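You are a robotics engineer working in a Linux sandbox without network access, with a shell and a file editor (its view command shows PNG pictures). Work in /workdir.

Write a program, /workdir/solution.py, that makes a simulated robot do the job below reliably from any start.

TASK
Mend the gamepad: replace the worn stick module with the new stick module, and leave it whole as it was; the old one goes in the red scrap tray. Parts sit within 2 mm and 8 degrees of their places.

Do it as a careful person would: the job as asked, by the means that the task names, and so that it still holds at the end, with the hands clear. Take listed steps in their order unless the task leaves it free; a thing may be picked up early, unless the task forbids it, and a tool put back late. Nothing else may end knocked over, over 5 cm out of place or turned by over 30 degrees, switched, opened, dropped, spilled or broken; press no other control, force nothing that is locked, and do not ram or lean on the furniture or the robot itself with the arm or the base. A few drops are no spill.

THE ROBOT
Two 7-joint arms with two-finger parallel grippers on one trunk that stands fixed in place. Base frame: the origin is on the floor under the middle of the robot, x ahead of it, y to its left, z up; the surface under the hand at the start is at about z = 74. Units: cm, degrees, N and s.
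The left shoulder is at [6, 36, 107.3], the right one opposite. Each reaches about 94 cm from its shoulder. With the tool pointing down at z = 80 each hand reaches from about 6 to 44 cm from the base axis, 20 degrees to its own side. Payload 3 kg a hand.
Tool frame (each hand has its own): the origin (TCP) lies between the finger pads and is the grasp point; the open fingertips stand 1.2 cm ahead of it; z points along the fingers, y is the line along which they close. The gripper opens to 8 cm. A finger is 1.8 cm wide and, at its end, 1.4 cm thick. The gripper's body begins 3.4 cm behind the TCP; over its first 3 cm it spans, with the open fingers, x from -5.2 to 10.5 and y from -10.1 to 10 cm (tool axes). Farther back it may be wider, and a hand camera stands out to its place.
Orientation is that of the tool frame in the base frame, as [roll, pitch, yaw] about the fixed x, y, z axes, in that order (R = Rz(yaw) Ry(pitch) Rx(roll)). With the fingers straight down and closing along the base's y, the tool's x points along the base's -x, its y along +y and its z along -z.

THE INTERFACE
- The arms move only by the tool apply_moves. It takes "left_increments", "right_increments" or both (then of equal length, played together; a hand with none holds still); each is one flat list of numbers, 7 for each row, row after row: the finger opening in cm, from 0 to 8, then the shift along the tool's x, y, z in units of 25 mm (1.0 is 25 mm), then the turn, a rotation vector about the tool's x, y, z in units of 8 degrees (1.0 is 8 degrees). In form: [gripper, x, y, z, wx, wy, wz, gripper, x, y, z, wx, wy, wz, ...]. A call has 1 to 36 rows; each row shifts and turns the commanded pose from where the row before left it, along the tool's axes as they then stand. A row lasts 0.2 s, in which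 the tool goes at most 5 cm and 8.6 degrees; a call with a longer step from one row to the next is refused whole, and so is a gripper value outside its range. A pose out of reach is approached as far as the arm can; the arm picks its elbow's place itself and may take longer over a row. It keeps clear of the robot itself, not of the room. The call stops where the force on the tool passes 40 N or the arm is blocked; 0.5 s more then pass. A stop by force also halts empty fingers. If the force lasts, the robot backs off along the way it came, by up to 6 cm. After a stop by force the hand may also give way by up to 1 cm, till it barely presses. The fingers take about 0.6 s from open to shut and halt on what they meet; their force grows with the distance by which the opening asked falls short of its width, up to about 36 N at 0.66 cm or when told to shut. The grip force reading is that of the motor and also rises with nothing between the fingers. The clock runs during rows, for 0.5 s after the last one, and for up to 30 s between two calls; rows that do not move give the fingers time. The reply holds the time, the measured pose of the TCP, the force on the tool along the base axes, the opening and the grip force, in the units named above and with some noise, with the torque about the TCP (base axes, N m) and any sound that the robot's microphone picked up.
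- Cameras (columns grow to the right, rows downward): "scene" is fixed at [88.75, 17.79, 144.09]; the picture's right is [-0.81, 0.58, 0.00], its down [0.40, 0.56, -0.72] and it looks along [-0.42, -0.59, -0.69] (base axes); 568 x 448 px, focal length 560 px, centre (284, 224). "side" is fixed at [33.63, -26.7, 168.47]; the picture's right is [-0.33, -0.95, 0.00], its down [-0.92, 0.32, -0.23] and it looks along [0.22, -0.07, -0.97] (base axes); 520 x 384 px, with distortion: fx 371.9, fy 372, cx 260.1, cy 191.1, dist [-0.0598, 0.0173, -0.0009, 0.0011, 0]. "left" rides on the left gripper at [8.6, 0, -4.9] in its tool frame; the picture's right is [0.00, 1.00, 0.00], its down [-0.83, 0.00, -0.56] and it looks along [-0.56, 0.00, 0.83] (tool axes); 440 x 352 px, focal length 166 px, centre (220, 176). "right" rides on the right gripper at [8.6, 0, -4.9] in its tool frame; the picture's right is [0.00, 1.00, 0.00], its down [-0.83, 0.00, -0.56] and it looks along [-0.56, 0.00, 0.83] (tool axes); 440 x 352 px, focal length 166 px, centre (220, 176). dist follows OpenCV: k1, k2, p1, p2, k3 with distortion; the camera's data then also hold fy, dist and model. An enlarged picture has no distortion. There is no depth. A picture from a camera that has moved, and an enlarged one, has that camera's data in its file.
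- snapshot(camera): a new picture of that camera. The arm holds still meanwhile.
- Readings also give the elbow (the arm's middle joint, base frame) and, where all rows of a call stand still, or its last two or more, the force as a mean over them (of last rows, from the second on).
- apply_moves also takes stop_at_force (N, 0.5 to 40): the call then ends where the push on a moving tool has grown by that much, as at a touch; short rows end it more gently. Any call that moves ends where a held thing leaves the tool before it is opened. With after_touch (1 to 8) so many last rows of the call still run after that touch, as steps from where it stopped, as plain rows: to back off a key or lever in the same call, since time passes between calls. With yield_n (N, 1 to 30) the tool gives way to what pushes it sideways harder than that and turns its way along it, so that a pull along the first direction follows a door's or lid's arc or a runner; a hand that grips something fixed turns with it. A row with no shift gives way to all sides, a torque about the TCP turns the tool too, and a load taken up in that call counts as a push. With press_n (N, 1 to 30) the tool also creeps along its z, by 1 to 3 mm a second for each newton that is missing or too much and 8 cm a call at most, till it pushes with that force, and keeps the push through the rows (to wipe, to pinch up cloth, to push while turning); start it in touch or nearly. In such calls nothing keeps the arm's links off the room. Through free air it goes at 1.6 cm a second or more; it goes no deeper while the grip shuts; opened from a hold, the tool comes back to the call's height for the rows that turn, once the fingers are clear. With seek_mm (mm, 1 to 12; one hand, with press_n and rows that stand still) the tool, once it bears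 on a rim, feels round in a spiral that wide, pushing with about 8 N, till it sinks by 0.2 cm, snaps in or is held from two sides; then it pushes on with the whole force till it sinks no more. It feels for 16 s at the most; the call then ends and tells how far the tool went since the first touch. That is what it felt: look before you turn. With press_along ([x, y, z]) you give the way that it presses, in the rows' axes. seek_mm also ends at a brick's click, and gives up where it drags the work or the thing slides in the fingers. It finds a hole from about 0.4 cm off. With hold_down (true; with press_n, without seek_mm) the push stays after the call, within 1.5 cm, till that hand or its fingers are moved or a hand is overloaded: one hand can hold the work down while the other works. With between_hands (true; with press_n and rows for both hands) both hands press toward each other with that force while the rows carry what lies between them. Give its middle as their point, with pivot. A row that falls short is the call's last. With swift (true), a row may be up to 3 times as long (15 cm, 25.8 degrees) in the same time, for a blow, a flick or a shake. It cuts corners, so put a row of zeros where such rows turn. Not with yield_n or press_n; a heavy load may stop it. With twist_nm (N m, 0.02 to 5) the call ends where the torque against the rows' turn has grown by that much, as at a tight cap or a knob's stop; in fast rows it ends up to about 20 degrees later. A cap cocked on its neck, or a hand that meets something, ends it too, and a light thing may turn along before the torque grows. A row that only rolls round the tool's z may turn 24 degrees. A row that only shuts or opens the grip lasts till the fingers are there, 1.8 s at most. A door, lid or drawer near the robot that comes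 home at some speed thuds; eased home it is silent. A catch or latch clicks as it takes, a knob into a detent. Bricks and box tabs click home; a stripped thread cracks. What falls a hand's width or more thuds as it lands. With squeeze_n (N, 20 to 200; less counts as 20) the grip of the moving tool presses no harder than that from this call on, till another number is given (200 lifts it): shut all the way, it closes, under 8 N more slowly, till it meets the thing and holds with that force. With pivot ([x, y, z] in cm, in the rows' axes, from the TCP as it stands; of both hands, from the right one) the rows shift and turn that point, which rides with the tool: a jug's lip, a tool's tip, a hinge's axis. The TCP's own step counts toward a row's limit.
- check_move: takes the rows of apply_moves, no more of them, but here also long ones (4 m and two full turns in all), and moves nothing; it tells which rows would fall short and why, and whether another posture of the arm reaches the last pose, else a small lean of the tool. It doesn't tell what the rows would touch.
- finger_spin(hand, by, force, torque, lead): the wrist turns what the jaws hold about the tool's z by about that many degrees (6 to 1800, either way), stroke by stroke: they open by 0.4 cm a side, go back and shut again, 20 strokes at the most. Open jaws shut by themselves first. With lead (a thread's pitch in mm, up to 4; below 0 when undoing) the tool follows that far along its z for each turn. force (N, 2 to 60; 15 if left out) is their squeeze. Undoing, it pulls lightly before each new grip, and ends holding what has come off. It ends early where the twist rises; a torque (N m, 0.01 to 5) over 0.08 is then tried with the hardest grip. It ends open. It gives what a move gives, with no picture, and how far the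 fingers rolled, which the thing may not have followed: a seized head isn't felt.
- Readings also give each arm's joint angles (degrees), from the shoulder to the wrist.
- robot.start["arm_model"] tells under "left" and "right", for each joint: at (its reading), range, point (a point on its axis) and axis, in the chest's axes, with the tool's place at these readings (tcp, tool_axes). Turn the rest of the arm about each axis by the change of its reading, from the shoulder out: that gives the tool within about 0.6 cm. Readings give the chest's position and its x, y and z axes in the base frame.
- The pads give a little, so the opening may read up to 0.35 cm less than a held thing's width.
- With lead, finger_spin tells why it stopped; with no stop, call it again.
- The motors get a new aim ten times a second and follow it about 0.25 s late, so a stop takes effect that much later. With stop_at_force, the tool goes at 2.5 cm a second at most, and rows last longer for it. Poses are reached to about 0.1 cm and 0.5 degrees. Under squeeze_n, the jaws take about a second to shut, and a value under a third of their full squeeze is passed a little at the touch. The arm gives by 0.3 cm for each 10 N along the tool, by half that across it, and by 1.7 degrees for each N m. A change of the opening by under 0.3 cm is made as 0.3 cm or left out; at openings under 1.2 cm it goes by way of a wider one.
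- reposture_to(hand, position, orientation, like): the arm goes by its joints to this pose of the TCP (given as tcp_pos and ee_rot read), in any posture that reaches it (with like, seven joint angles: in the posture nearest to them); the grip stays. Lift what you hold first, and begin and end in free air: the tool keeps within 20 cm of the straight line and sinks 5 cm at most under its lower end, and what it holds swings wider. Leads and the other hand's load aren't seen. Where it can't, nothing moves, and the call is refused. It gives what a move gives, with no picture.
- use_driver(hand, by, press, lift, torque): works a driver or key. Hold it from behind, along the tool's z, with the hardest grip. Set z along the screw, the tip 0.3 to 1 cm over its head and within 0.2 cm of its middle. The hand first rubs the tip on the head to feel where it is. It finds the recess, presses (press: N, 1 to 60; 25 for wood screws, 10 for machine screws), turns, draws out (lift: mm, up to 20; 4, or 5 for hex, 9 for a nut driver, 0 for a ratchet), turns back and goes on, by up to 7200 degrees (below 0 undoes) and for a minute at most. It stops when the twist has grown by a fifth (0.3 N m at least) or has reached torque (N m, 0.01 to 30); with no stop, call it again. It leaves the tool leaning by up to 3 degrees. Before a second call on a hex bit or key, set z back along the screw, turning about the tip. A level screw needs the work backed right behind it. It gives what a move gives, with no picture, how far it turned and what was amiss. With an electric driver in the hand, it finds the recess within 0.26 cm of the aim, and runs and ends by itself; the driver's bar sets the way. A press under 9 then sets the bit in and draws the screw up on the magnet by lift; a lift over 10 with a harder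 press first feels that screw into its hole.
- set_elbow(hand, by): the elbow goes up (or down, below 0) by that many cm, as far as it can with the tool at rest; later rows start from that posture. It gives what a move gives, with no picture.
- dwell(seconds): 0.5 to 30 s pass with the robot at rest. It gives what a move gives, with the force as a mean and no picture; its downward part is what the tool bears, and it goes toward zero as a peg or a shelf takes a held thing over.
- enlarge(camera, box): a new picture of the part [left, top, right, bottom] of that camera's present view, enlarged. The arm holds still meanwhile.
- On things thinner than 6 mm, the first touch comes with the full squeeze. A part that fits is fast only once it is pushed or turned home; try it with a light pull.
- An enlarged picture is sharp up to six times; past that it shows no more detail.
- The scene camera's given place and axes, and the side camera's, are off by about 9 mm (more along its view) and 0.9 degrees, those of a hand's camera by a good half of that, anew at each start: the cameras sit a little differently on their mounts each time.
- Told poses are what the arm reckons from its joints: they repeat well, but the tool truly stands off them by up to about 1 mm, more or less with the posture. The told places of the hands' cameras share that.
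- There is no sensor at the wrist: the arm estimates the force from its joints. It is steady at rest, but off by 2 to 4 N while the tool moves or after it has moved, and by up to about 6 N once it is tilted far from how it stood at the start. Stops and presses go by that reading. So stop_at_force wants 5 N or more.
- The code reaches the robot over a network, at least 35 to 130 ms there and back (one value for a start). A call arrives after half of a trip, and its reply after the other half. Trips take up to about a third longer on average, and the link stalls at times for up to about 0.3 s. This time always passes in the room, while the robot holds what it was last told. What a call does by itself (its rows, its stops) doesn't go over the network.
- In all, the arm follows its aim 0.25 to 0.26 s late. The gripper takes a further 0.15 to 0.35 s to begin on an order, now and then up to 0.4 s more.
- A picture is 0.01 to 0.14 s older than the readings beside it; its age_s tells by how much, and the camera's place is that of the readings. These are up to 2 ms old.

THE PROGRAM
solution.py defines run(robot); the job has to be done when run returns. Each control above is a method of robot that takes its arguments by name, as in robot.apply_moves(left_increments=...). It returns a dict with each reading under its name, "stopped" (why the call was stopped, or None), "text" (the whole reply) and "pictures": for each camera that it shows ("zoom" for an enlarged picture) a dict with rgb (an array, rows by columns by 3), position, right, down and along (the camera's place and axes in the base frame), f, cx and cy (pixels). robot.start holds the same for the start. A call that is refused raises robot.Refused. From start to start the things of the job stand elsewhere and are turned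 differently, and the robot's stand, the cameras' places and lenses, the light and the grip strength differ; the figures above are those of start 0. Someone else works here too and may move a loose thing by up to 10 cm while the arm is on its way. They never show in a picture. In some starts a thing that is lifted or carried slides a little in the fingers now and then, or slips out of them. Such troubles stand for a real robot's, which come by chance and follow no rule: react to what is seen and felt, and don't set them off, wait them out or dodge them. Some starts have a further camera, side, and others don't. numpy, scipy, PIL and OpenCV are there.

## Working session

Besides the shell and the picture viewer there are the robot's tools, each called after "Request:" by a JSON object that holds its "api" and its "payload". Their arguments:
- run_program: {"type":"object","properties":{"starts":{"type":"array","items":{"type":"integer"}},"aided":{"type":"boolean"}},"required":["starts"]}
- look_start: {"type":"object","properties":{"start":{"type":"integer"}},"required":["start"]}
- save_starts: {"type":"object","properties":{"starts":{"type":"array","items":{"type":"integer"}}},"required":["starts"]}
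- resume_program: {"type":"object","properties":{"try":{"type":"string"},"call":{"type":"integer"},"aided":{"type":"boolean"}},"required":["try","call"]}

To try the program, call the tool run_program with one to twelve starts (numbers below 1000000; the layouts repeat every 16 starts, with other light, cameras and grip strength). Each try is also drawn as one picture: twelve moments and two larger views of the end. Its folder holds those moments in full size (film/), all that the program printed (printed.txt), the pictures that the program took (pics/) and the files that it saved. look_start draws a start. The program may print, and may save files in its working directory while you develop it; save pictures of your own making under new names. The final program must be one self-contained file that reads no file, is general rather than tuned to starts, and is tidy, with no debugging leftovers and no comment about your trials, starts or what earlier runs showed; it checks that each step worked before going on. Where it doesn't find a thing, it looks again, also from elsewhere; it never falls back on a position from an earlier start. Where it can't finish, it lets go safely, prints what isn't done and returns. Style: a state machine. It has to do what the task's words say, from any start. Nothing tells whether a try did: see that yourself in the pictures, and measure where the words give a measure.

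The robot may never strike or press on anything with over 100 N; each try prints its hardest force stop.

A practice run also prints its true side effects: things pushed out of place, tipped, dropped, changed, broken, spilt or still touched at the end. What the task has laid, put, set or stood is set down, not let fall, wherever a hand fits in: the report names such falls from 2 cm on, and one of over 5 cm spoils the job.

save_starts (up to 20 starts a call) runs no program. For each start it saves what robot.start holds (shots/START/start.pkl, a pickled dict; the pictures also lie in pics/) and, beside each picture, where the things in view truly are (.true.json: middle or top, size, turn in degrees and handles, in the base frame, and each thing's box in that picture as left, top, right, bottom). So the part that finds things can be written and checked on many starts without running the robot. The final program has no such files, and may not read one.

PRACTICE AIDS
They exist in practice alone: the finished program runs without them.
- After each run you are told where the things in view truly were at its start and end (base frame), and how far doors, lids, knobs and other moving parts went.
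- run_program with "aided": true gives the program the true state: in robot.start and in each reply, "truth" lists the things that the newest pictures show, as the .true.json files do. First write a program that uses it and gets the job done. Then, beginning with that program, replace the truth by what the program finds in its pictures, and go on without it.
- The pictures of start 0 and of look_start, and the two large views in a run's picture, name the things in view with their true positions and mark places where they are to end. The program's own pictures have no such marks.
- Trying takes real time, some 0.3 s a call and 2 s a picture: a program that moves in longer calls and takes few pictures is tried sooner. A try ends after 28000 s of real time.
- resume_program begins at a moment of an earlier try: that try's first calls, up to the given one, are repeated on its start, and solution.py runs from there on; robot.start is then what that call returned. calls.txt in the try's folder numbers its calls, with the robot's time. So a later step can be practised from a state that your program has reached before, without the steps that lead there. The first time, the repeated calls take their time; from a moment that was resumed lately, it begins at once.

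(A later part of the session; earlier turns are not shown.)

```bash
cd /workdir; cat dev/src/6_job.py
```

```text
# -------------------------------------------------------------------------------------------- job

SURVEY = ((34.0, -34.0, 116.0, 0, -15), (60.0, -36.0, 114.0, 0, -25), (52.0, -10.0, 114.0, -20, -25))
# Height and yaw of the hand, and how far it stands ahead and aside of the pad.
CALIBRATION = ((27.0, 0, 4.0, 10.0), (27.0, 70, 4.0, -10.0), (22.0, 140, 8.0, 6.0),
               (15.0, 110, 0.0, -4.0), (12.0, 70, 4.0, 0.0), (15.0, 10, 0.0, 4.0))
LEFT_REST = pose(30.0, 30.0, 108.0, -60.0)
HOLD_FORCE = 26.0
MOST_STEPS, MOST_TROUBLES = 300, 25

# What a parking spot should have, best first: bare wood around it, a gap to the other things,
# a limit to its distance, and whether it stays out of the way of the work on the pad.
PARKING = ((3.5, 3.5, 21.0, True), (1.5, 2.6, 27.0, True), (1.0, 2.2, 40.0, True), (1.0, 2.2, 40.0, False))


def way_to_hold(handle):
    """The poses by which the open left hand comes to rest one finger at this place on the pad."""
    finger = twist([0.0, 0.0, 0.0, -6.0, 0.0, 0.0]) @ pose(0.2, -4.7, lean=27.0)
    return [handle @ pose(-back, 0.0, up) @ finger
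            for back, up in ((8.0, 14.0), (2.0, 3.5), (0.0, 1.0), (0.0, 0.0))]


class Job(Bench):
    """The state machine. Each state returns the next one; a Trouble leads to recover."""

    def __init__(self, robot):
        super().__init__(robot)
        self.pad = make_pad()
        self.holder, self.tray = Thing("holder", HOLDER, 90), Thing("scrap tray", TRAY, 180)
        self.caps = [make_cap("right cap", STICKS[0]), make_cap("left cap", STICKS[1])]
        self.covers = [*self.caps, make_disc(), make_plate()]
        self.modules = [make_module("old module", stick) for stick in STICKS]
        self.new, self.worn = make_module("new module", STICKS[0]), None
        for part in self.covers + self.modules:
            part.snap_onto(self.pad)
        self.new.put(pose(z=0.6), self.holder, 0.4)
        self.things = [self.pad, self.holder, self.tray, self.new, *self.covers, *self.modules]
        self.survey_views = []
        self.pad_origin, self.pad_seen, self.part = None, None, None
        self.way_back, self.moved_away = [], []

    def run(self):
        state, troubles = self.clear_hands, 0
        for step in itertools.count():
            if step > MOST_STEPS or troubles > MOST_TROUBLES:
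                state = self.withdraw
            try:
                state = state()
            except Trouble as trouble:
                print(f"{state.__name__}: {trouble}")
                troubles += 1
                state = None if state == self.withdraw else self.recover
            if state is None:
                break
        for item in self.undone():
            print("not done:", item)

    def undone(self):
        items = [] if self.worn and self.worn.host is self.tray else ["the worn module is not in the tray"]
        return items + [f"the {part.name} is not on the pad"
                        for part in (self.new, *self.covers) if not part.fast]

    # Getting to know the place

    def clear_hands(self):
        x, y, _ = self.left.pose[:3, 3]
        self.left.move(pose(min(x, 45.0), y + 3.0, 110.0))
        self.left.move(LEFT_REST)
        self.left.set_opening(8.0)
        self.right.swing(pose(38.0, -33.0, 107.0))
        self.right.set_opening(8.0)
        return self.survey

    def survey(self):
        self.survey_views = []
        for vantage in SURVEY:
            self.right.swing(camera_at(*vantage))
            self.survey_views.append(self.wide_view())
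        self.map_table()
        return self.feel_table

    def map_table(self):
        self.eye.learn_wood(self.survey_views, self.table)
        xs, ys = np.arange(20.0, 95.0, 1 / 3), np.arange(-70.0, 15.0, 1 / 3)
        for thing in (self.pad, self.holder, self.tray):
            scores, yaws = self.eye.search(thing, self.survey_views, xs, ys, self.table)
            if scores.max() < 0.15:
                raise Trouble(f"the {thing.name} does not show")
            self.propose(thing, scores, yaws, xs, ys)
        self.room = Room(self.survey_views, self.lying(), self.table)

    def feel_table(self):
        hand, probe, tip = self.right, Thing("probe", DISC, 0), Grasp(pose(z=FINGERTIP), 0.0)
        middle = pose(self.room.edge + 18.0, self.room.wall + 26.0, self.table)
        spot = next((spot for spot in self.spots(probe, middle, (0,), 4.0, 4.0)
                     if self.spare_room(probe, tip, spot) > 0.5), None)
        if spot is None:
            raise Trouble("there is no bare spot on the table")
        hand.set_opening(2.0)
        self.travel(hand, raised(spot, FINGERTIP + 5.0))
        felt = hand.slide(raised(spot, FINGERTIP + 0.6), 0.3, stop_at_force=GUARD)
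        if not felt and not hand.touch(raised(spot, FINGERTIP - 4.0), 0.07):
            raise Trouble("the table was not felt")
        self.table = hand.pose[2, 3] - FINGERTIP
        hand.move(raised(hand.pose, 4.0))
        self.map_table()
        return self.calibrate

    def calibrate(self):
        """Finds the camera's place on its mount from views of the pad, first far and then near."""
        pad, views = self.pad, []
        self.right.set_opening(8.0)
        for vantage in CALIBRATION:
            if self.look_from(pad.pose[:3, 3], *vantage):
                views.append(self.close_view(pad.solids(), 2.5 if len(views) < 2 else 1.2))
                pad.put(self.eye.fit(pad, views, reach=1.2, calibrate=True)[0])
        checks = [self.eye.fit(pad, [view], reach=0.2) for view in views]
        if len(views) < 4 or not all(apart(found, pad.pose) < 0.25 and support.get(self.covers[-1], 0.0) > 0.8
                                     for found, support in checks):
            self.eye.mount = np.zeros(6)
            raise Trouble("the views of the pad do not agree")
        self.pad_origin = self.pad.pose
        self.map_table()
        self.pad.put(self.pad_origin)
        return self.choose

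    # Deciding

    def choose(self):
        if self.lost:
            return self.seek
        self.look_over()
        self.follow_pad()
        pad, due = self.pad, self.due()
        if self.worn is None or self.worn.fast:
            self.part = next((part for part in self.covers if part.fast), self.worn)
            if self.part is None:
                return self.tell_worn
            return self.take_off if self.workable(pad.pose, 0.0) else self.move_pad
        if self.worn.host is not self.tray:
            self.part = self.worn
            return self.take_up
        if due is not None:
            self.part = due
            return self.take_up if self.workable(pad.pose, 0.0) else self.move_pad
        if apart(pad.pose, self.pad_origin) > 2.0 or abs(turn_between(pad.pose, self.pad_origin)[2]) > 10.0:
            return self.return_pad
        return self.inspect

    def due(self):
        """The part that is to be fitted next, once the worn module is in the tray."""
        if self.worn is None or self.worn.host is not self.tray:
            return None
        return next((part for part in (self.new, *self.covers[::-1]) if not part.fast), None)

    def workable(self, place, spare):
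        """Whether the hands have room for all that is still to be done, with the pad in this place."""
        pad, old = self.pad, [self.worn] if self.worn else self.modules
        for part in [part for part in self.covers + old if part.fast and old[0].fast]:
            if self.spare_room(pad, part.off_grasp, place @ part.home) < spare / 2:
                return False
            if part.tight:
                way = way_to_hold(place @ part.hold)
                way = self.left.path(LEFT_REST, way[0], 12.0, 90.0)[2:-1] + way
                gaps = self.clearance(underside(hand_solids(8.0)), way, [pad]) - [1.0, 0.4]
                if not (-128.0 < yaw_of(place) < -82.0 and place[0, 3] > 42.0 + spare
                        and self.left.reaches(way[-1], 2.0 + spare) and gaps.min() > spare / 2):
                    return False
        return all(self.spare_room(pad, part.grasps[0], place @ part.home) > spare / 2
                   for part in self.covers)

    # Moving the pad

    def follow_pad(self):
        """If someone else has moved the pad, the place that it goes back to moves along."""
        if self.pad_seen is not None:
            self.pad_origin = self.pad.pose @ inverse(self.pad_seen) @ self.pad_origin
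        self.pad_seen = self.pad.pose

    def move_pad(self):
        yaw = np.clip(yaw_of(self.pad.pose), -120.0, -92.0)
        for spare, gap in ((2.0, 3.5), (1.0, 1.5), (0.4, 0.8)):
            for place in self.spots(self.pad, self.pad.pose, {yaw, -92.0, -106.0, -120.0}, 1.5, gap):
                if self.workable(place, spare):
                    self.carry_pad(place)
                    return self.choose
        raise Trouble("there is no place where both hands get at the pad")

    def return_pad(self):
        places = self.spots(self.pad, self.pad_origin, [yaw_of(self.pad_origin)], 0.3, 0.7)
        if not places:
            raise Trouble("there is no place to put the pad back")
        self.pad_origin = places[0]
        self.carry_pad(places[0])
        return self.choose

    def carry_pad(self, place):
        grasp = self.best_grasp(self.pad, [self.pad.pose, place], self.pad.grasps)
        if grasp is None:
            raise Trouble("the hand has no room at the pad")
        self.approach(self.pad, grasp)
        self.follow_pad()
        self.grip(self.pad, grasp)
        self.take(self.pad)
        self.pad_seen = None
        self.right.move(raised(self.right.pose, 0.8), 0.3)
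        self.set_down(place)
        self.look(self.pad)

    # Taking apart

    def tell_worn(self):
        """The worn module is the one that is not green like the new one."""
        view, _ = self.approach(self.pad, self.pad.grasps[0])
        green, rim = view.votes()["green"], cylinder("green", 0.9, 1.4, 1.4).points[:32]
        rim[:, :2] *= 0.88 / np.abs(rim[:, :2]).max(1, keepdims=True)
        shares = [view.sample(green, apply(part.pose, rim)).mean() for part in self.modules]
        if np.ptp(shares) < 0.5:
            raise Trouble("the two modules look alike")
        self.worn = self.modules[int(np.argmin(shares))]
        self.worn.name, self.worn.shape = "worn module", module("brown")
        self.new.home = self.worn.home
        return self.choose

    def hold_pad(self, handle):
        hand = self.left
        far, near, over, hold = way_to_hold(handle)
        for goal, step, options in ((far, 3.5, {}), (near, 2.0, {}), (over, 0.4, {"stop_at_force": GUARD})):
            self.way_back.append(hand.pose)
            hand.move(goal, step, **options)
        self.way_back.append(over)
        if not hand.touch(raised(hold, -0.9), 0.1):
            raise Trouble("the left hand found no handle")
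        hand.press(HOLD_FORCE, 7, hold_down=True)

    def release_pad(self):
        while self.way_back:
            self.left.move(self.way_back[-1], 0.5 if len(self.way_back) > 3 else 3.5)
            self.way_back.pop()
        self.left.straighten()

    def take_off(self):
        hand, part = self.right, self.part
        self.approach(part, part.off_grasp)
        self.grip(part, part.off_grasp)
        if part.tight:
            self.hold_pad(self.pad.pose @ part.hold)
        gripped = hand.pose
        hand.slide(raised(gripped, 0.9 if part.tight else 0.4), 0.1)
        if self.link.sound == "pop":
            hand.move(raised(gripped, 1.0), 0.2)
        was_loose = part.tight and self.link.sound is None and hand.reading("force")[2] > -5.0
        if not (self.link.sound == "pop" or was_loose and hand.holds()):
            hand.touch(gripped)
            part.tight = True
            raise Trouble(f"the {part.name} did not come off")
        part.fast = False
        part.put(inverse(gripped) @ part.pose, hand)
        self.release_pad()
        hand.move(raised(gripped, part.entry + 0.8), 0.25)
        return self.scrap if part is self.worn else self.park

    def park(self):
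        """Sets the load down on a free spot, leaving one for the faceplate if that is still to come."""
        load, plate = self.right.load, self.covers[-1]
        self.check_load()
        with plate.supposed(self.free_spot(plate, plate.pull) if plate.fast and not self.new.fast else None):
            spot = self.free_spot(load, self.right.grasp)
        self.set_down(spot)
        self.look(load)
        return self.choose

    def free_spot(self, part, *grasps, yaws=None):
        """A spot with room for these grasps on the part, and for the one that it is fitted with."""
        yaws = yaws or [wrapped(yaw_of(self.pad.pose) + turn) for turn in (0, -45, -90, 45, 90)]
        for margin, gap, limit, keep_workable in PARKING:
            for spot in self.spots(part, part.pose, yaws, margin, gap, limit):
                if all(self.right.reaches(spot @ way.at, 3.0) and self.spare_room(part, way, spot) > 0.3
                       for way in (*grasps, part.grasps[0])):
                    with part.supposed(spot):
                        if not keep_workable or self.workable(self.pad.pose, 0.0):
                            return spot
        raise Trouble(f"there is no free spot for the {part.name}")

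    def scrap(self):
        hand, worn = self.right, self.worn

        def inside(turn):
            return pose(*self.tray.pose[:2, 3], self.table + 0.4, yaw_of(worn.pose) + turn)

        turn = max(ANY_TURN, key=lambda turn: min(
            self.clearance(hand.cloud(), [raised(inside(turn) @ inverse(worn.seat), 2.0)])[0], 2.5)
            - abs(turn) / 360 + 9 * hand.reaches(inside(turn) @ inverse(worn.seat)))
        self.travel(hand, raised(inside(turn) @ inverse(worn.seat), 3.0))
        self.look(self.tray)
        self.set_down(inside(0))
        self.check_tray()
        return self.choose

    def tray_is_filled(self):
        """Looks into the tray, and takes the worn module to be there if its brown shows."""
        self.right.set_opening(8.0)
        any(self.look_from(self.tray.pose[:3, 3], 11.0, yaw, -2.0) for yaw in (20.0, 70.0, -30.0))
        view, _ = self.look(self.tray)
        inside = view.silhouette([TRAY_MOUTH.placed(self.tray.pose)], 0) > 0
        filled = np.count_nonzero(view.votes()["brown"][inside] > 0.0) > 0.015 * inside.sum()
        if filled:
            self.worn.put(pose(z=0.4), self.tray)
        return filled

    def check_tray(self):
        if not self.tray_is_filled():
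            self.lose(self.worn)
            raise Trouble("the worn module does not show in the tray")

    # Putting together

    def take_up(self):
        hand, part = self.right, self.part
        grasp = self.best_grasp(part, [part.pose], part.grasps)
        if grasp is None:
            return self.make_room
        _, support = self.approach(part, grasp)
        if support.get(part, 1.0) < 0.35:
            self.lose(part)
            raise Trouble(f"the {part.name} is not where it was")
        self.grip(part, grasp)
        self.take(part)
        hand.move(raised(hand.pose, 1.2), 0.3)
        if part is self.worn:
            return self.scrap
        return self.fit if part is self.due() and grasp is part.grasps[0] else self.park

    def fit(self):
        hand, pad, part = self.right, self.pad, self.part

        def seated(rise):
            return raised(pad.pose @ part.home @ inverse(part.seat), rise)

        above = part.entry + 0.8
        if part.shape is PLATE:
            peeks = [seated(above) @ pose(*offset) for offset in ((8.0, 0.0), (0.0, 7.0), (0.0, -7.0))]
            self.travel(hand, max(peeks, key=lambda peek: min(self.clearance(hand.cloud(), [peek])[0], 1.5)))
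        else:
            self.travel(hand, seated(above))
        self.look(pad)
        self.travel(hand, seated(above))
        if not self.check_load():
            raise Trouble(f"the {part.name} has shifted in the fingers")
        hand.move(seated(part.entry + 0.4), 0.5)
        hand.settle(seated(part.entry + 0.4))
        self.link.sound = None
        hand.touch(seated(-0.05))
        if hand.pose[2, 3] > seated(0.35)[2, 3]:
            hand.press(8.0, 3, seek_mm=3.0)
        if hand.pose[2, 3] > seated(0.35)[2, 3]:
            raise Trouble(f"the {part.name} did not find its seat")
        hand.press(30.0 if part.shape is PLATE else 20.0, 10)
        if self.link.sound != "snap":
            hand.press(30.0, 12)
        if self.link.sound != "snap":
            raise Trouble(f"the {part.name} did not snap in")
        part.snap_onto(pad)
        self.moved_away = []
        self.let_go()
        self.look(pad)
        return self.choose

    # Putting things right

    def recover(self):
        hand, load = self.right, self.right.load
        self.release_pad()
        if self.pad_origin is None:
            hand.move(raised(hand.pose, max(0.0, self.table + 25.0 - hand.pose[2, 3])))
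            return self.clear_hands
        self.link.call("dwell", seconds=1.5)
        if load and load is self.due() and self.link.sound == "snap":
            load.snap_onto(self.pad)
        elif load and hand.width > 0.25:
            if not hand.holds():
                load.put(raised(load.seat, -1.2), hand)
                hand.grasp = Grasp(inverse(load.seat), hand.width)
            hand.move(raised(hand.pose, max(0.0, self.table + 9.0 - hand.pose[2, 3])), 0.5)
            return self.park
        elif load is self.pad:
            load.put(pose(*load.pose[:2, 3], self.table, yaw_of(load.pose)))
        elif load or self.part and self.part.fast and self.link.sound == "pop":
            self.lose(load or self.part)
        self.link.sound = None
        if hand.opening == 0.0:
            hand.set_opening(hand.grasp.opening)
        if hand.pose[2, 3] < self.table + 8.0:
            hand.move(raised(hand.pose, HOVER), 1.0)
        hand.straighten()
        return self.choose

    def seek(self):
        """Finds a part that has fallen, wherever and however it lies."""
        part, self.pad_seen = self.lost, None
        if part is self.worn and self.tray_is_filled():
            self.lost = None
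            return self.choose
        found = self.hunt(part)
        if tilt_of(found) > 7.0 or found[2, 3] > self.table + 0.25:
            part.put(found)
            return self.rescue
        self.lost = None
        part.put(pose(*found[:2, 3], self.table, yaw_of(found)))
        return self.choose

    def rescue(self):
        """Takes a part that lies awry and stands it on the table, by changing the hand's lean.

        Where the lean falls short of that, the part is laid down so that the next attempt can do it.
        """
        hand, part = self.right, self.lost
        top, options = max(solid.points[:, 2].max() for solid in part.solids()), []
        for grasp, lean in itertools.product(part.grasps, range(-180, 180, 5)):
            taken = grasp.tipped(lean)
            at = part.pose @ taken.at
            if tilt_of(grasp.at) > 1.0 or tilt_of(at) > 48.0 or not hand.reaches(at):
                continue
            rise = max(0.0, self.table + 0.15 - apply(at, underside(hand_solids(taken.opening)))[:, 2].min())
            if rise > (0.4 if abs(at[2, 1]) > 0.15 else top + FINGERTIP - 0.35 - at[2, 3]):
                continue
            taken.at = inverse(part.pose) @ raised(at, rise)
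            for attitude in (0, 90, -90, 180, -180):
                kept = np.clip(lean - attitude, -52, 25)
                rest = abs(lean - attitude - kept)
                cost = (rest + 0.3 * tilt_of(at) + 0.3 * abs(kept) + 60.0 * abs(at[2, 1]) + 20.0 * rise
                        + 20.0 * grasp.at[2, 3] + 2.0 * abs(grasp.at[0, 3]))
                if rest < 30.0:
                    options.append((cost + abs(attitude) * (part is not self.worn), taken, grasp.tipped(kept)))
        options.sort(key=lambda option: option[0])
        taken = self.best_grasp(part, [part.pose], [option[1] for option in options])
        if taken is None:
            return self.drag if part.shape is PLATE else self.make_room
        hand.set_opening(taken.opening)
        above = backed(part.pose @ taken.at, HOVER)
        upright = pose(*above[:3, 3], yaw_of(above))
        self.travel(hand, upright)
        self.travel(hand, above)
        self.grip(part, taken)
        hand.grasp = next(option[2] for option in options if option[1] is taken)
        if part.symmetry < 360:
            hand.grasp.at = pose(yaw=180.0 - yaw_of(hand.grasp.at)) @ hand.grasp.at
        part.put(inverse(hand.grasp.at), hand)
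        hand.move(above, 0.3)
        if part.symmetry < 360:
            self.travel(hand, upright)
        if part is self.worn:
            self.lost = None
            return self.scrap
        again = part.grasps[0].tipped(-38.0)
        self.set_down(self.free_spot(part, hand.grasp, again, yaws=[-60.0, -48.0]), 0.6)
        return self.seek

    def make_room(self):
        """Moves away a neighbour that lies so near a part that the fingers cannot get around it."""
        part = self.lost or self.part
        cloud = underside(part.solids())
        gaps = {thing: min(solid.distance(cloud).min() for solid in thing.solids())
                for thing in self.lying([part, *self.moved_away]) if thing.grasps}
        for thing in sorted(gaps, key=gaps.get):
            if gaps[thing] < 2.5 and self.best_grasp(thing, [thing.pose], thing.grasps):
                self.moved_away.append(thing)
                if thing is self.pad:
                    return self.move_pad
                self.part = thing
                return self.take_up
        return self.drag

    def drag(self):
        """Draws a part into the open by pressing on its top."""
        hand, part = self.right, self.lost or self.part
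        thing = part.carrier
        at, shift = self.way_out(part)
        hand.set_opening(0.4)
        self.travel(hand, raised(at, HOVER + 1.0))
        if not hand.touch(at, 0.2):
            raise Trouble(f"the {part.name} was not felt")
        hand.slide(shift @ hand.pose, 0.4, press_n=8.0, press_along=hand.down())
        thing.put(shift @ thing.pose)
        hand.move(raised(hand.pose, HOVER), 1.0)
        self.moved_away = []
        return self.choose

    def way_out(self, part):
        """The pose in which the fingertips rest on the part, and the shift that frees the part."""
        thing, (x, y, z) = part.carrier, (part.pose @ part.middle)[:3, 3]
        flat, cloud = pose(x, y, self.table, yaw_of(part.pose)), underside(thing.solids())
        tips = [Grasp(inverse(thing.pose) @ pose(x, y, z + 0.15, turn, lean) @ pose(z=FINGERTIP), 0.0, 0.4)
                for lean in (0, 20) for turn in ANY_TURN]
        cramped = min(self.clearance(cloud, [pose()], [thing])[1], 0.3)
        for gap, spare in ((3.5, 1.0), (2.0, 0.1), (0.5, 0.0)):
            for spot in self.spots(thing, flat, [yaw_of(flat)], 0.5, gap, 15.0):
                shifts = [pose(*share * (spot - flat)[:3, 3]) for share in np.linspace(0.0, 1.0, 12)]
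                if (apart(spot, flat) > 1.0 and self.clearance(cloud, shifts, [thing])[1] > cramped - 0.2
                        and any(self.spare_room(part, way, spot) > spare for way in part.grasps[:4])):
                    tip = self.best_grasp(thing, [shift @ thing.pose for shift in shifts[::3]], tips)
                    if tip:
                        return thing.pose @ tip.at, shifts[-1]
        raise Trouble(f"the hand has no room at the {part.name}")

    # Ending

    def inspect(self):
        """Has a last look into the tray and at the pad."""
        self.check_tray()
        any(self.look_from(self.pad.pose[:3, 3], 13.0, yaw, -2.0) for yaw in (70.0, 20.0, 120.0))
        _, support = self.look(self.pad)
        for part in self.covers:
            part.fast = support.get(part, 0.0) > 0.4
        return self.withdraw

    def withdraw(self):
        """Puts down what may still be held, and takes both hands away."""
        hand = self.right
        with contextlib.suppress(Trouble):
            self.release_pad()
            if hand.load and hand.holds():
                self.set_down(self.free_spot(hand.load, hand.grasp))
        if hand.load:
            hand.touch(raised(hand.pose, self.table + FINGERTIP - hand.pose[2, 3]), 0.3)
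        if hand.opening == 0.0:
            hand.set_opening(hand.grasp.opening)
        hand.move(raised(hand.pose, max(0.0, self.table + 25.0 - hand.pose[2, 3])), 2.0)
        return None


def run(robot):
    Job(robot).run()
```

```bash
cd /workdir; cat dev/src/5_bench.py
```

```text
# ------------------------------------------------------------------------------------------ bench

HOVER = 3.5
HIGH = 34.0
PICTURE = np.array([440.0, 352.0])
IN_HAND = (0.1, 0.05, 0.005, 0.5, 1.5, 1.0)
SLID = (0.5, 0.05, 0.5, 1.0, 8.0, 1.0)


def camera_at(x, y, z, yaw, lean):
    """The pose of the hand that puts its camera at this point."""
    return pose(x, y, z, yaw, lean) @ pose(*-CAMERA[:3, 3])


def backed(grasped, by):
    """The pose above a grasp from which the open fingers come down along the thing's sides."""
    way = np.array([0.0, 0.0, 1.0]) - grasped[2, 1] * grasped[:3, 1]
    return pose(*by * way / way[2]) @ grasped


class Bench:
    """What is known of the table and the things on it, and the skills that work on them."""

    def __init__(self, robot):
        self.link = Link(robot)
        self.left, self.right = Hand(self.link, "left", -20.0), Hand(self.link, "right", 45.0)
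        self.eye, self.room, self.table = Eye(), None, 74.0
        self.things, self.lost = [], None
        self.lens = robot.start["pictures"]["right"]

    def lying(self, besides=()):
        """The things that lie on the table by themselves."""
        return [thing for thing in self.things
                if thing.host is None and thing.seat is not None and thing not in besides]

    def lose(self, part):
        """Notes that a part is not where it should be."""
        self.lost, part.fast = part, False
        part.put(part.pose)

    # Looking

    def view(self, picture):
        solids = self.right.solids()
        return View(self.eye, picture, self.right.pose, solids[:1] + solids[-4:])

    def wide_view(self):
        return self.view(self.link.picture("snapshot"))

    def close_view(self, solids, margin):
        """An enlarged picture of the solids and a margin around them."""
        points = np.vstack([solid.points for solid in solids])
        whole = self.view(self.lens)
        pixels = whole.project(points)
        border = margin * whole.focal / whole.in_camera(points.mean(0))[2]
        low, high = np.clip([pixels.min(0) - border, pixels.max(0) + border], 0.0, PICTURE)
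        size = PICTURE * np.clip(((high - low) / PICTURE).max(), 1 / 6, 0.99)
        corner = np.clip((low + high - size) / 2, 0.0, PICTURE - size)
        box = [*corner.tolist(), *(corner + size).tolist()]
        return self.view(self.link.picture("enlarge", box=box))

    def in_the_way(self, thing):
        others = self.lying([thing]) + [load for load in self.right.riders if load is not thing]
        return [solid for other in others for solid in other.solids()]

    def measure(self, thing, view, reach=0.7):
        """Fits the thing to the view and, if it shows there, keeps its pose."""
        found, support = self.eye.fit(thing, [view], reach=reach, others=self.in_the_way(thing))
        if support["all"] > 0.55:
            thing.put(found)
            return support
        return {}

    def search_near(self, thing, view, radius):
        """Matches the thing's colours around its last place, then fits it."""
        before = thing.pose
        reach = radius + thing.extent + 2.0
        span = np.arange(-reach, reach, 0.2 if thing.extent > 3.0 else 0.1)
        xs, ys = before[0, 3] + span, before[1, 3] + span
        scores, yaws = self.eye.search(thing, [view], xs, ys, self.table)
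        scores[np.hypot(span[:, None], span) > radius] = -1.0
        self.propose(thing, scores, yaws, xs, ys)
        support = self.measure(thing, view)
        if not support:
            thing.put(before)
        return support

    def propose(self, thing, scores, yaws, xs, ys):
        """Puts the thing at the best score, turned as little as its symmetry allows."""
        row, column = np.unravel_index(np.argmax(scores), scores.shape)
        yaw = -90.0 if thing.seat is None else yaw_of(thing.pose)
        if thing.symmetry:
            yaw += (yaws[row, column] - yaw + thing.symmetry / 2) % thing.symmetry - thing.symmetry / 2
        thing.put(pose(xs[row], ys[column], self.table, yaw))

    def look(self, thing):
        """Measures a thing that lies near the hand; gives the view and the support of its parts."""
        view = self.close_view(thing.solids(), 1.2)
        support = self.measure(thing, view) or self.search_near(thing, view, 2.5)
        for rise in (0.0, 8.0):
            if not support:
                self.right.move(raised(self.right.pose, rise), 2.0)
                if self.find(thing, self.wide_view(), trusting=False):
                    raise Trouble(f"the {thing.name} has been moved")
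        if not support:
            raise Trouble(f"the {thing.name} is not where it was")
        return view, support

    def find(self, thing, view, trusting=True):
        """Looks for the thing all over a wide view, and checks what it finds by enlarging it."""
        xs, ys = np.arange(self.room.edge - 3.0, 96.0, 1 / 3), np.arange(self.room.wall, 15.0, 1 / 3)
        scores, yaws = self.eye.search(thing, [view], xs, ys, self.table)
        before = thing.pose
        distance = np.hypot(xs[:, None] - before[0, 3], ys - before[1, 3])
        in_place, nearby = (scores[distance < limit].max(initial=0.0) for limit in (0.7, 3.0))
        if trusting and in_place > max(0.3, nearby - 0.03):
            return True
        for other in self.lying([thing]):
            if other.shape is thing.shape:
                scores[np.hypot(xs[:, None] - other.pose[0, 3], ys - other.pose[1, 3]) < 1.5] = -1.0
        grid = np.stack(np.meshgrid(xs, ys, [self.table + 2.0], indexing="ij"), -1).reshape(-1, 3)
        scores -= 0.005 * distance + (self.room.clearance(grid) < 0.5).reshape(scores.shape)
        for _ in range(3):
            self.propose(thing, scores, yaws, xs, ys)
            x, y = thing.pose[:2, 3]
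            if self.search_near(thing, self.close_view(thing.solids(), 2.0), 2.0):
                return True
            thing.put(before)
            scores[np.hypot(xs[:, None] - x, ys - y) < 3.0] = -1.0
        return False

    def look_over(self):
        """Looks from above, and from other sides if need be, until every thing is accounted for."""
        missing = self.lying()
        x, y, z = self.room.edge + 26.0, self.room.wall + 30.0, self.table + 42.0
        for vantage in ((x, y + 5.0, z, 90, -25), (x + 6.0, y, z, 0, -25), (x - 4.0, y + 12.0, z, 30, -20)):
            self.right.set_opening(8.0)
            self.travel(self.right, camera_at(*vantage))
            view = self.wide_view()
            missing = [thing for thing in missing if not self.find(thing, view)]
            if not missing:
                return
        if isinstance(missing[-1], Part):
            self.lose(missing[-1])
        raise Trouble(f"the {missing[-1].name} is nowhere to be seen")

    def look_from(self, point, height, yaw, ahead, aside=0.0):
        """Takes the hand to about this offset from a point; tells whether there was room for it."""
        hand, cloud = self.right, self.right.cloud()
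        for lift, share, shift in itertools.product((0.0, 5.0, 10.0), (1.0, 0.0), (0.0, -4.0, 4.0, 8.0)):
            at = pose(*point[:2], self.table + height + lift, yaw) @ pose(ahead + shift, aside * share)
            if hand.reaches(at, 1.0) and self.clearance(cloud, [at])[0] > 3.0:
                self.travel(hand, at)
                return True
        return False

    def sight(self, part, around, height, radius):
        """Views of the table around a point, and the places in them that show the part's colour."""
        region, views = cylinder("wood", radius, 0.0, 4.0).placed(pose(*around[:2], self.table)), []
        for yaw in (-15.0, 70.0, 150.0, 25.0, 110.0, -60.0):
            if len(views) < 3 and self.look_from(around, height, yaw, -0.2 * height):
                views.append(self.close_view([region], 0.0))
        if len(views) < 2:
            return views, []
        for thing in self.lying([part]):
            self.measure(thing, views[-1])
        points = self.eye.blobs(part, views, [*around[:2], self.table], radius + 1.0,
                                self.in_the_way(part))
        points = [point for point in points if self.room.clearance(point[None])[0] > 0.0]
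        return views, sorted(points, key=lambda point: np.hypot(*(point - around)[:2])
                             + 20.0 * (self.room.bare_around(point[None])[0] == 0.0))

    def hunt(self, part):
        """The pose of a fallen part: its colour is looked for, then its shape is fitted from near."""
        self.right.set_opening(8.0)
        last, best = part.pose[:3, 3], (None, 0.55)
        middle = np.array([self.room.edge + 24.0, self.room.wall + 30.0, self.table])
        for region in ((last, 24.0, 22.0), (middle, 32.0, 36.0)):
            for point in [*self.sight(part, *region)[1][:3], last]:
                views, near = self.sight(part, point, 9.0 + part.extent, part.extent + 2.0)
                if near:
                    best = max(best, self.eye.locate(part, views, near[:2]), key=lambda tried: tried[1])
                if best[1] > 0.7:
                    break
            if best[0] is not None:
                return best[0]
        raise Trouble(f"the {part.name} has not turned up")

    def check_load(self):
        """Measures how the load sits in the fingers; tells whether that is how it was taken."""
        hand, load = self.right, self.right.load
        view, others, taken = self.close_view(load.solids(), 0.9), self.in_the_way(load), load.seat
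        best, support = self.eye.fit(load, [view], IN_HAND, hand.pose, 0.25, others)
        share = support["all"]
        if share < 0.85:
            for ahead, down in ((0.0, 0.0), (0.0, 0.5), (-0.5, 0.2), (0.5, 0.2)):
                load.put(pose(ahead, 0.0, -down) @ taken, hand)
                found, support = self.eye.fit(load, [view], SLID, hand.pose, 0.4, others)
                if support["all"] > max(share + 0.08, 0.6):
                    best, share = found, support["all"]
        load.put(inverse(hand.pose) @ best if share > 0.5 else taken, hand)
        tilt = np.linalg.norm(turn_between(taken, load.seat))
        return share > 0.5 and apart(taken, load.seat) < 0.25 and tilt < 3.0

    # Moving

    def clearance(self, cloud, poses, besides=()):
        """How near the cloud comes, at these poses, to the room and to the loose things."""
        points = np.vstack([apply(matrix, cloud) for matrix in poses])
        low = points[points[:, 2] < self.table + 8.0]
        gaps = [solid.distance(low).min(initial=9.0)
                for thing in self.lying(besides) for solid in thing.solids()]
        return np.array([self.room.clearance(points).min(), min(gaps, default=9.0)])

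    def travel(self, hand, goal):
        """Goes up as far as the way demands, across, and down to the goal."""
        start, cloud = hand.pose, hand.cloud()
        wanted = np.array([1.5, 0.6 if hand.load else 1.0])
        lower, upper = sorted([start[2, 3], goal[2, 3]])
        routes = []
        for lift in (0.0, 0.5, 1.0, 2.0, 3.0, 4.5, 7.0, 12.0, 20.0, 30.0):
            top = min(min(upper, lower + 9.0) + lift, self.table + HIGH)
            first, last = (raised(end, max(0.0, top - end[2, 3])) for end in (start, goal))
            wanted[0] = min(1.5, self.clearance(cloud, [first, last])[0] - 0.2)
            middle = np.array([self.room.edge + 22.0, self.room.wall + 27.0, top])
            for stops in ((), (last[:3, 3],), (first[:3, 3],), (middle,)):
                turns = [np.c_[matrix[:, :3], [*stop, 1.0]] for stop in stops for matrix in (first, last)]
                corners = [first, *turns, last]
                poses = [matrix for leg in zip(corners, corners[1:]) for matrix in hand.path(*leg, 1.0, 5.0)]
                spare = (self.clearance(cloud, poses) - wanted).min()
                routes.append((spare, corners))
                if spare >= 0.0:
                    break
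            if spare >= 0.0:
                break
        spare, corners = max(routes, key=lambda route: route[0])
        options = {} if spare >= 0.0 else {"stop_at_force": GUARD}
        for corner in [*corners, goal]:
            if apart(hand.pose, corner) > 0.25 or np.linalg.norm(turn_between(hand.pose, corner)) > 1.0:
                hand.swing(corner, 2.0 if hand.load else 3.5, **options)

    def spare_room(self, thing, grasp, place):
        """The clearance that is left over when the right hand has the thing, at that place."""
        at = place @ grasp.at
        if not self.right.reaches(at):
            return -9.0
        cloud = underside(hand_solids(grasp.opening))
        room, things = self.clearance(cloud, [at, backed(at, HOVER)], [thing.carrier])
        return min(room - 1.0, things - 0.4, 2.0 * (things - 0.4))

    def best_grasp(self, thing, places, grasps):
        """The first grasp with room to spare at all the places, or else the roomiest one that may do."""
        spares = []
        for grasp in grasps:
            spares.append(min(self.spare_room(thing, grasp, place) for place in places))
            if spares[-1] > 0.0:
                break
        return grasps[int(np.argmax(spares))] if max(spares, default=-9.0) > -0.7 else None

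    def spots(self, thing, near, yaws, margin, gap, limit=40.0):
        """Places on bare wood for the thing, a gap away from the others; the nearest come first."""
        rims = [solid.points[:32:2] for solid in thing.shape if solid.low < 1.0]
        outline = np.vstack([*rims, *(rims[0][::4] * share for share in (0.2, 0.55)),
                             (rims[0] + np.roll(rims[0], 1, 0))[::4] / 2])
        span = np.arange(-42.0, 42.1, 1.5)
        grid = np.array([(near[0, 3] + x, near[1, 3] + y, self.table + 0.5)
                         for x in span for y in span if np.hypot(x, y) < limit])
        grid = grid[self.room.bare_around(grid) > margin]
        others = [solid.placed(other.pose) for other in self.lying([thing])
                  for solid in other.shape if solid.low < 1.0]
        found = []
        for yaw in yaws:
            points = (grid[:, None] + apply(pose(yaw=yaw), outline) * [1, 1, 0]).reshape(-1, 3)
            spare = self.room.bare_around(points) - margin
            for solid in others:
                spare = np.minimum(spare, solid.distance(points) - gap)
            found += [pose(x, y, self.table, yaw)
                      for x, y, _ in grid[spare.reshape(-1, len(outline)).min(1) > 0.0]]
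        return sorted(found, key=lambda spot: apart(spot, near) + 0.08 * abs(turn_between(near, spot)[2]))

    # Handling

    def approach(self, thing, grasp):
        """Brings the open hand over the thing and measures it from there."""
        self.right.set_opening(grasp.opening)
        self.travel(self.right, raised(thing.pose @ grasp.at, HOVER))
        return self.look(thing.carrier)

    def grip(self, thing, grasp):
        hand, at = self.right, thing.pose @ grasp.at
        hand.move(backed(at, HOVER - 0.7), 1.0)
        hand.settle(backed(at, HOVER - 0.7))
        hand.move(at, 0.4, stop_at_force=GUARD)
        hand.grasp, self.link.sound = grasp, None
        hand.set_opening(0.0)
        if not hand.holds():
            raise Trouble(f"the fingers did not close on the {thing.name}")

    def take(self, thing):
        thing.put(inverse(self.right.pose) @ thing.pose, self.right)

    def let_go(self):
        hand = self.right
        hand.set_opening(hand.grasp.opening - 0.3)
        hand.move(raised(hand.pose, HOVER), 1.0)

    def set_down(self, place, depth=0.1):
        """Carries the load to the place, lowers it until it stands and lets go."""
        hand, load = self.right, self.right.load
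        at = place @ inverse(load.seat)
        self.travel(hand, raised(at, max(1.5, hand.pose[2, 3] - at[2, 3])))
        hand.move(raised(at, 1.5), 0.4, stop_at_force=GUARD)
        hand.touch(raised(at, -depth), 0.15)
        rest = load.pose
        load.put(pose(*rest[:2, 3], place[2, 3], yaw_of(rest)))
        self.let_go()
```

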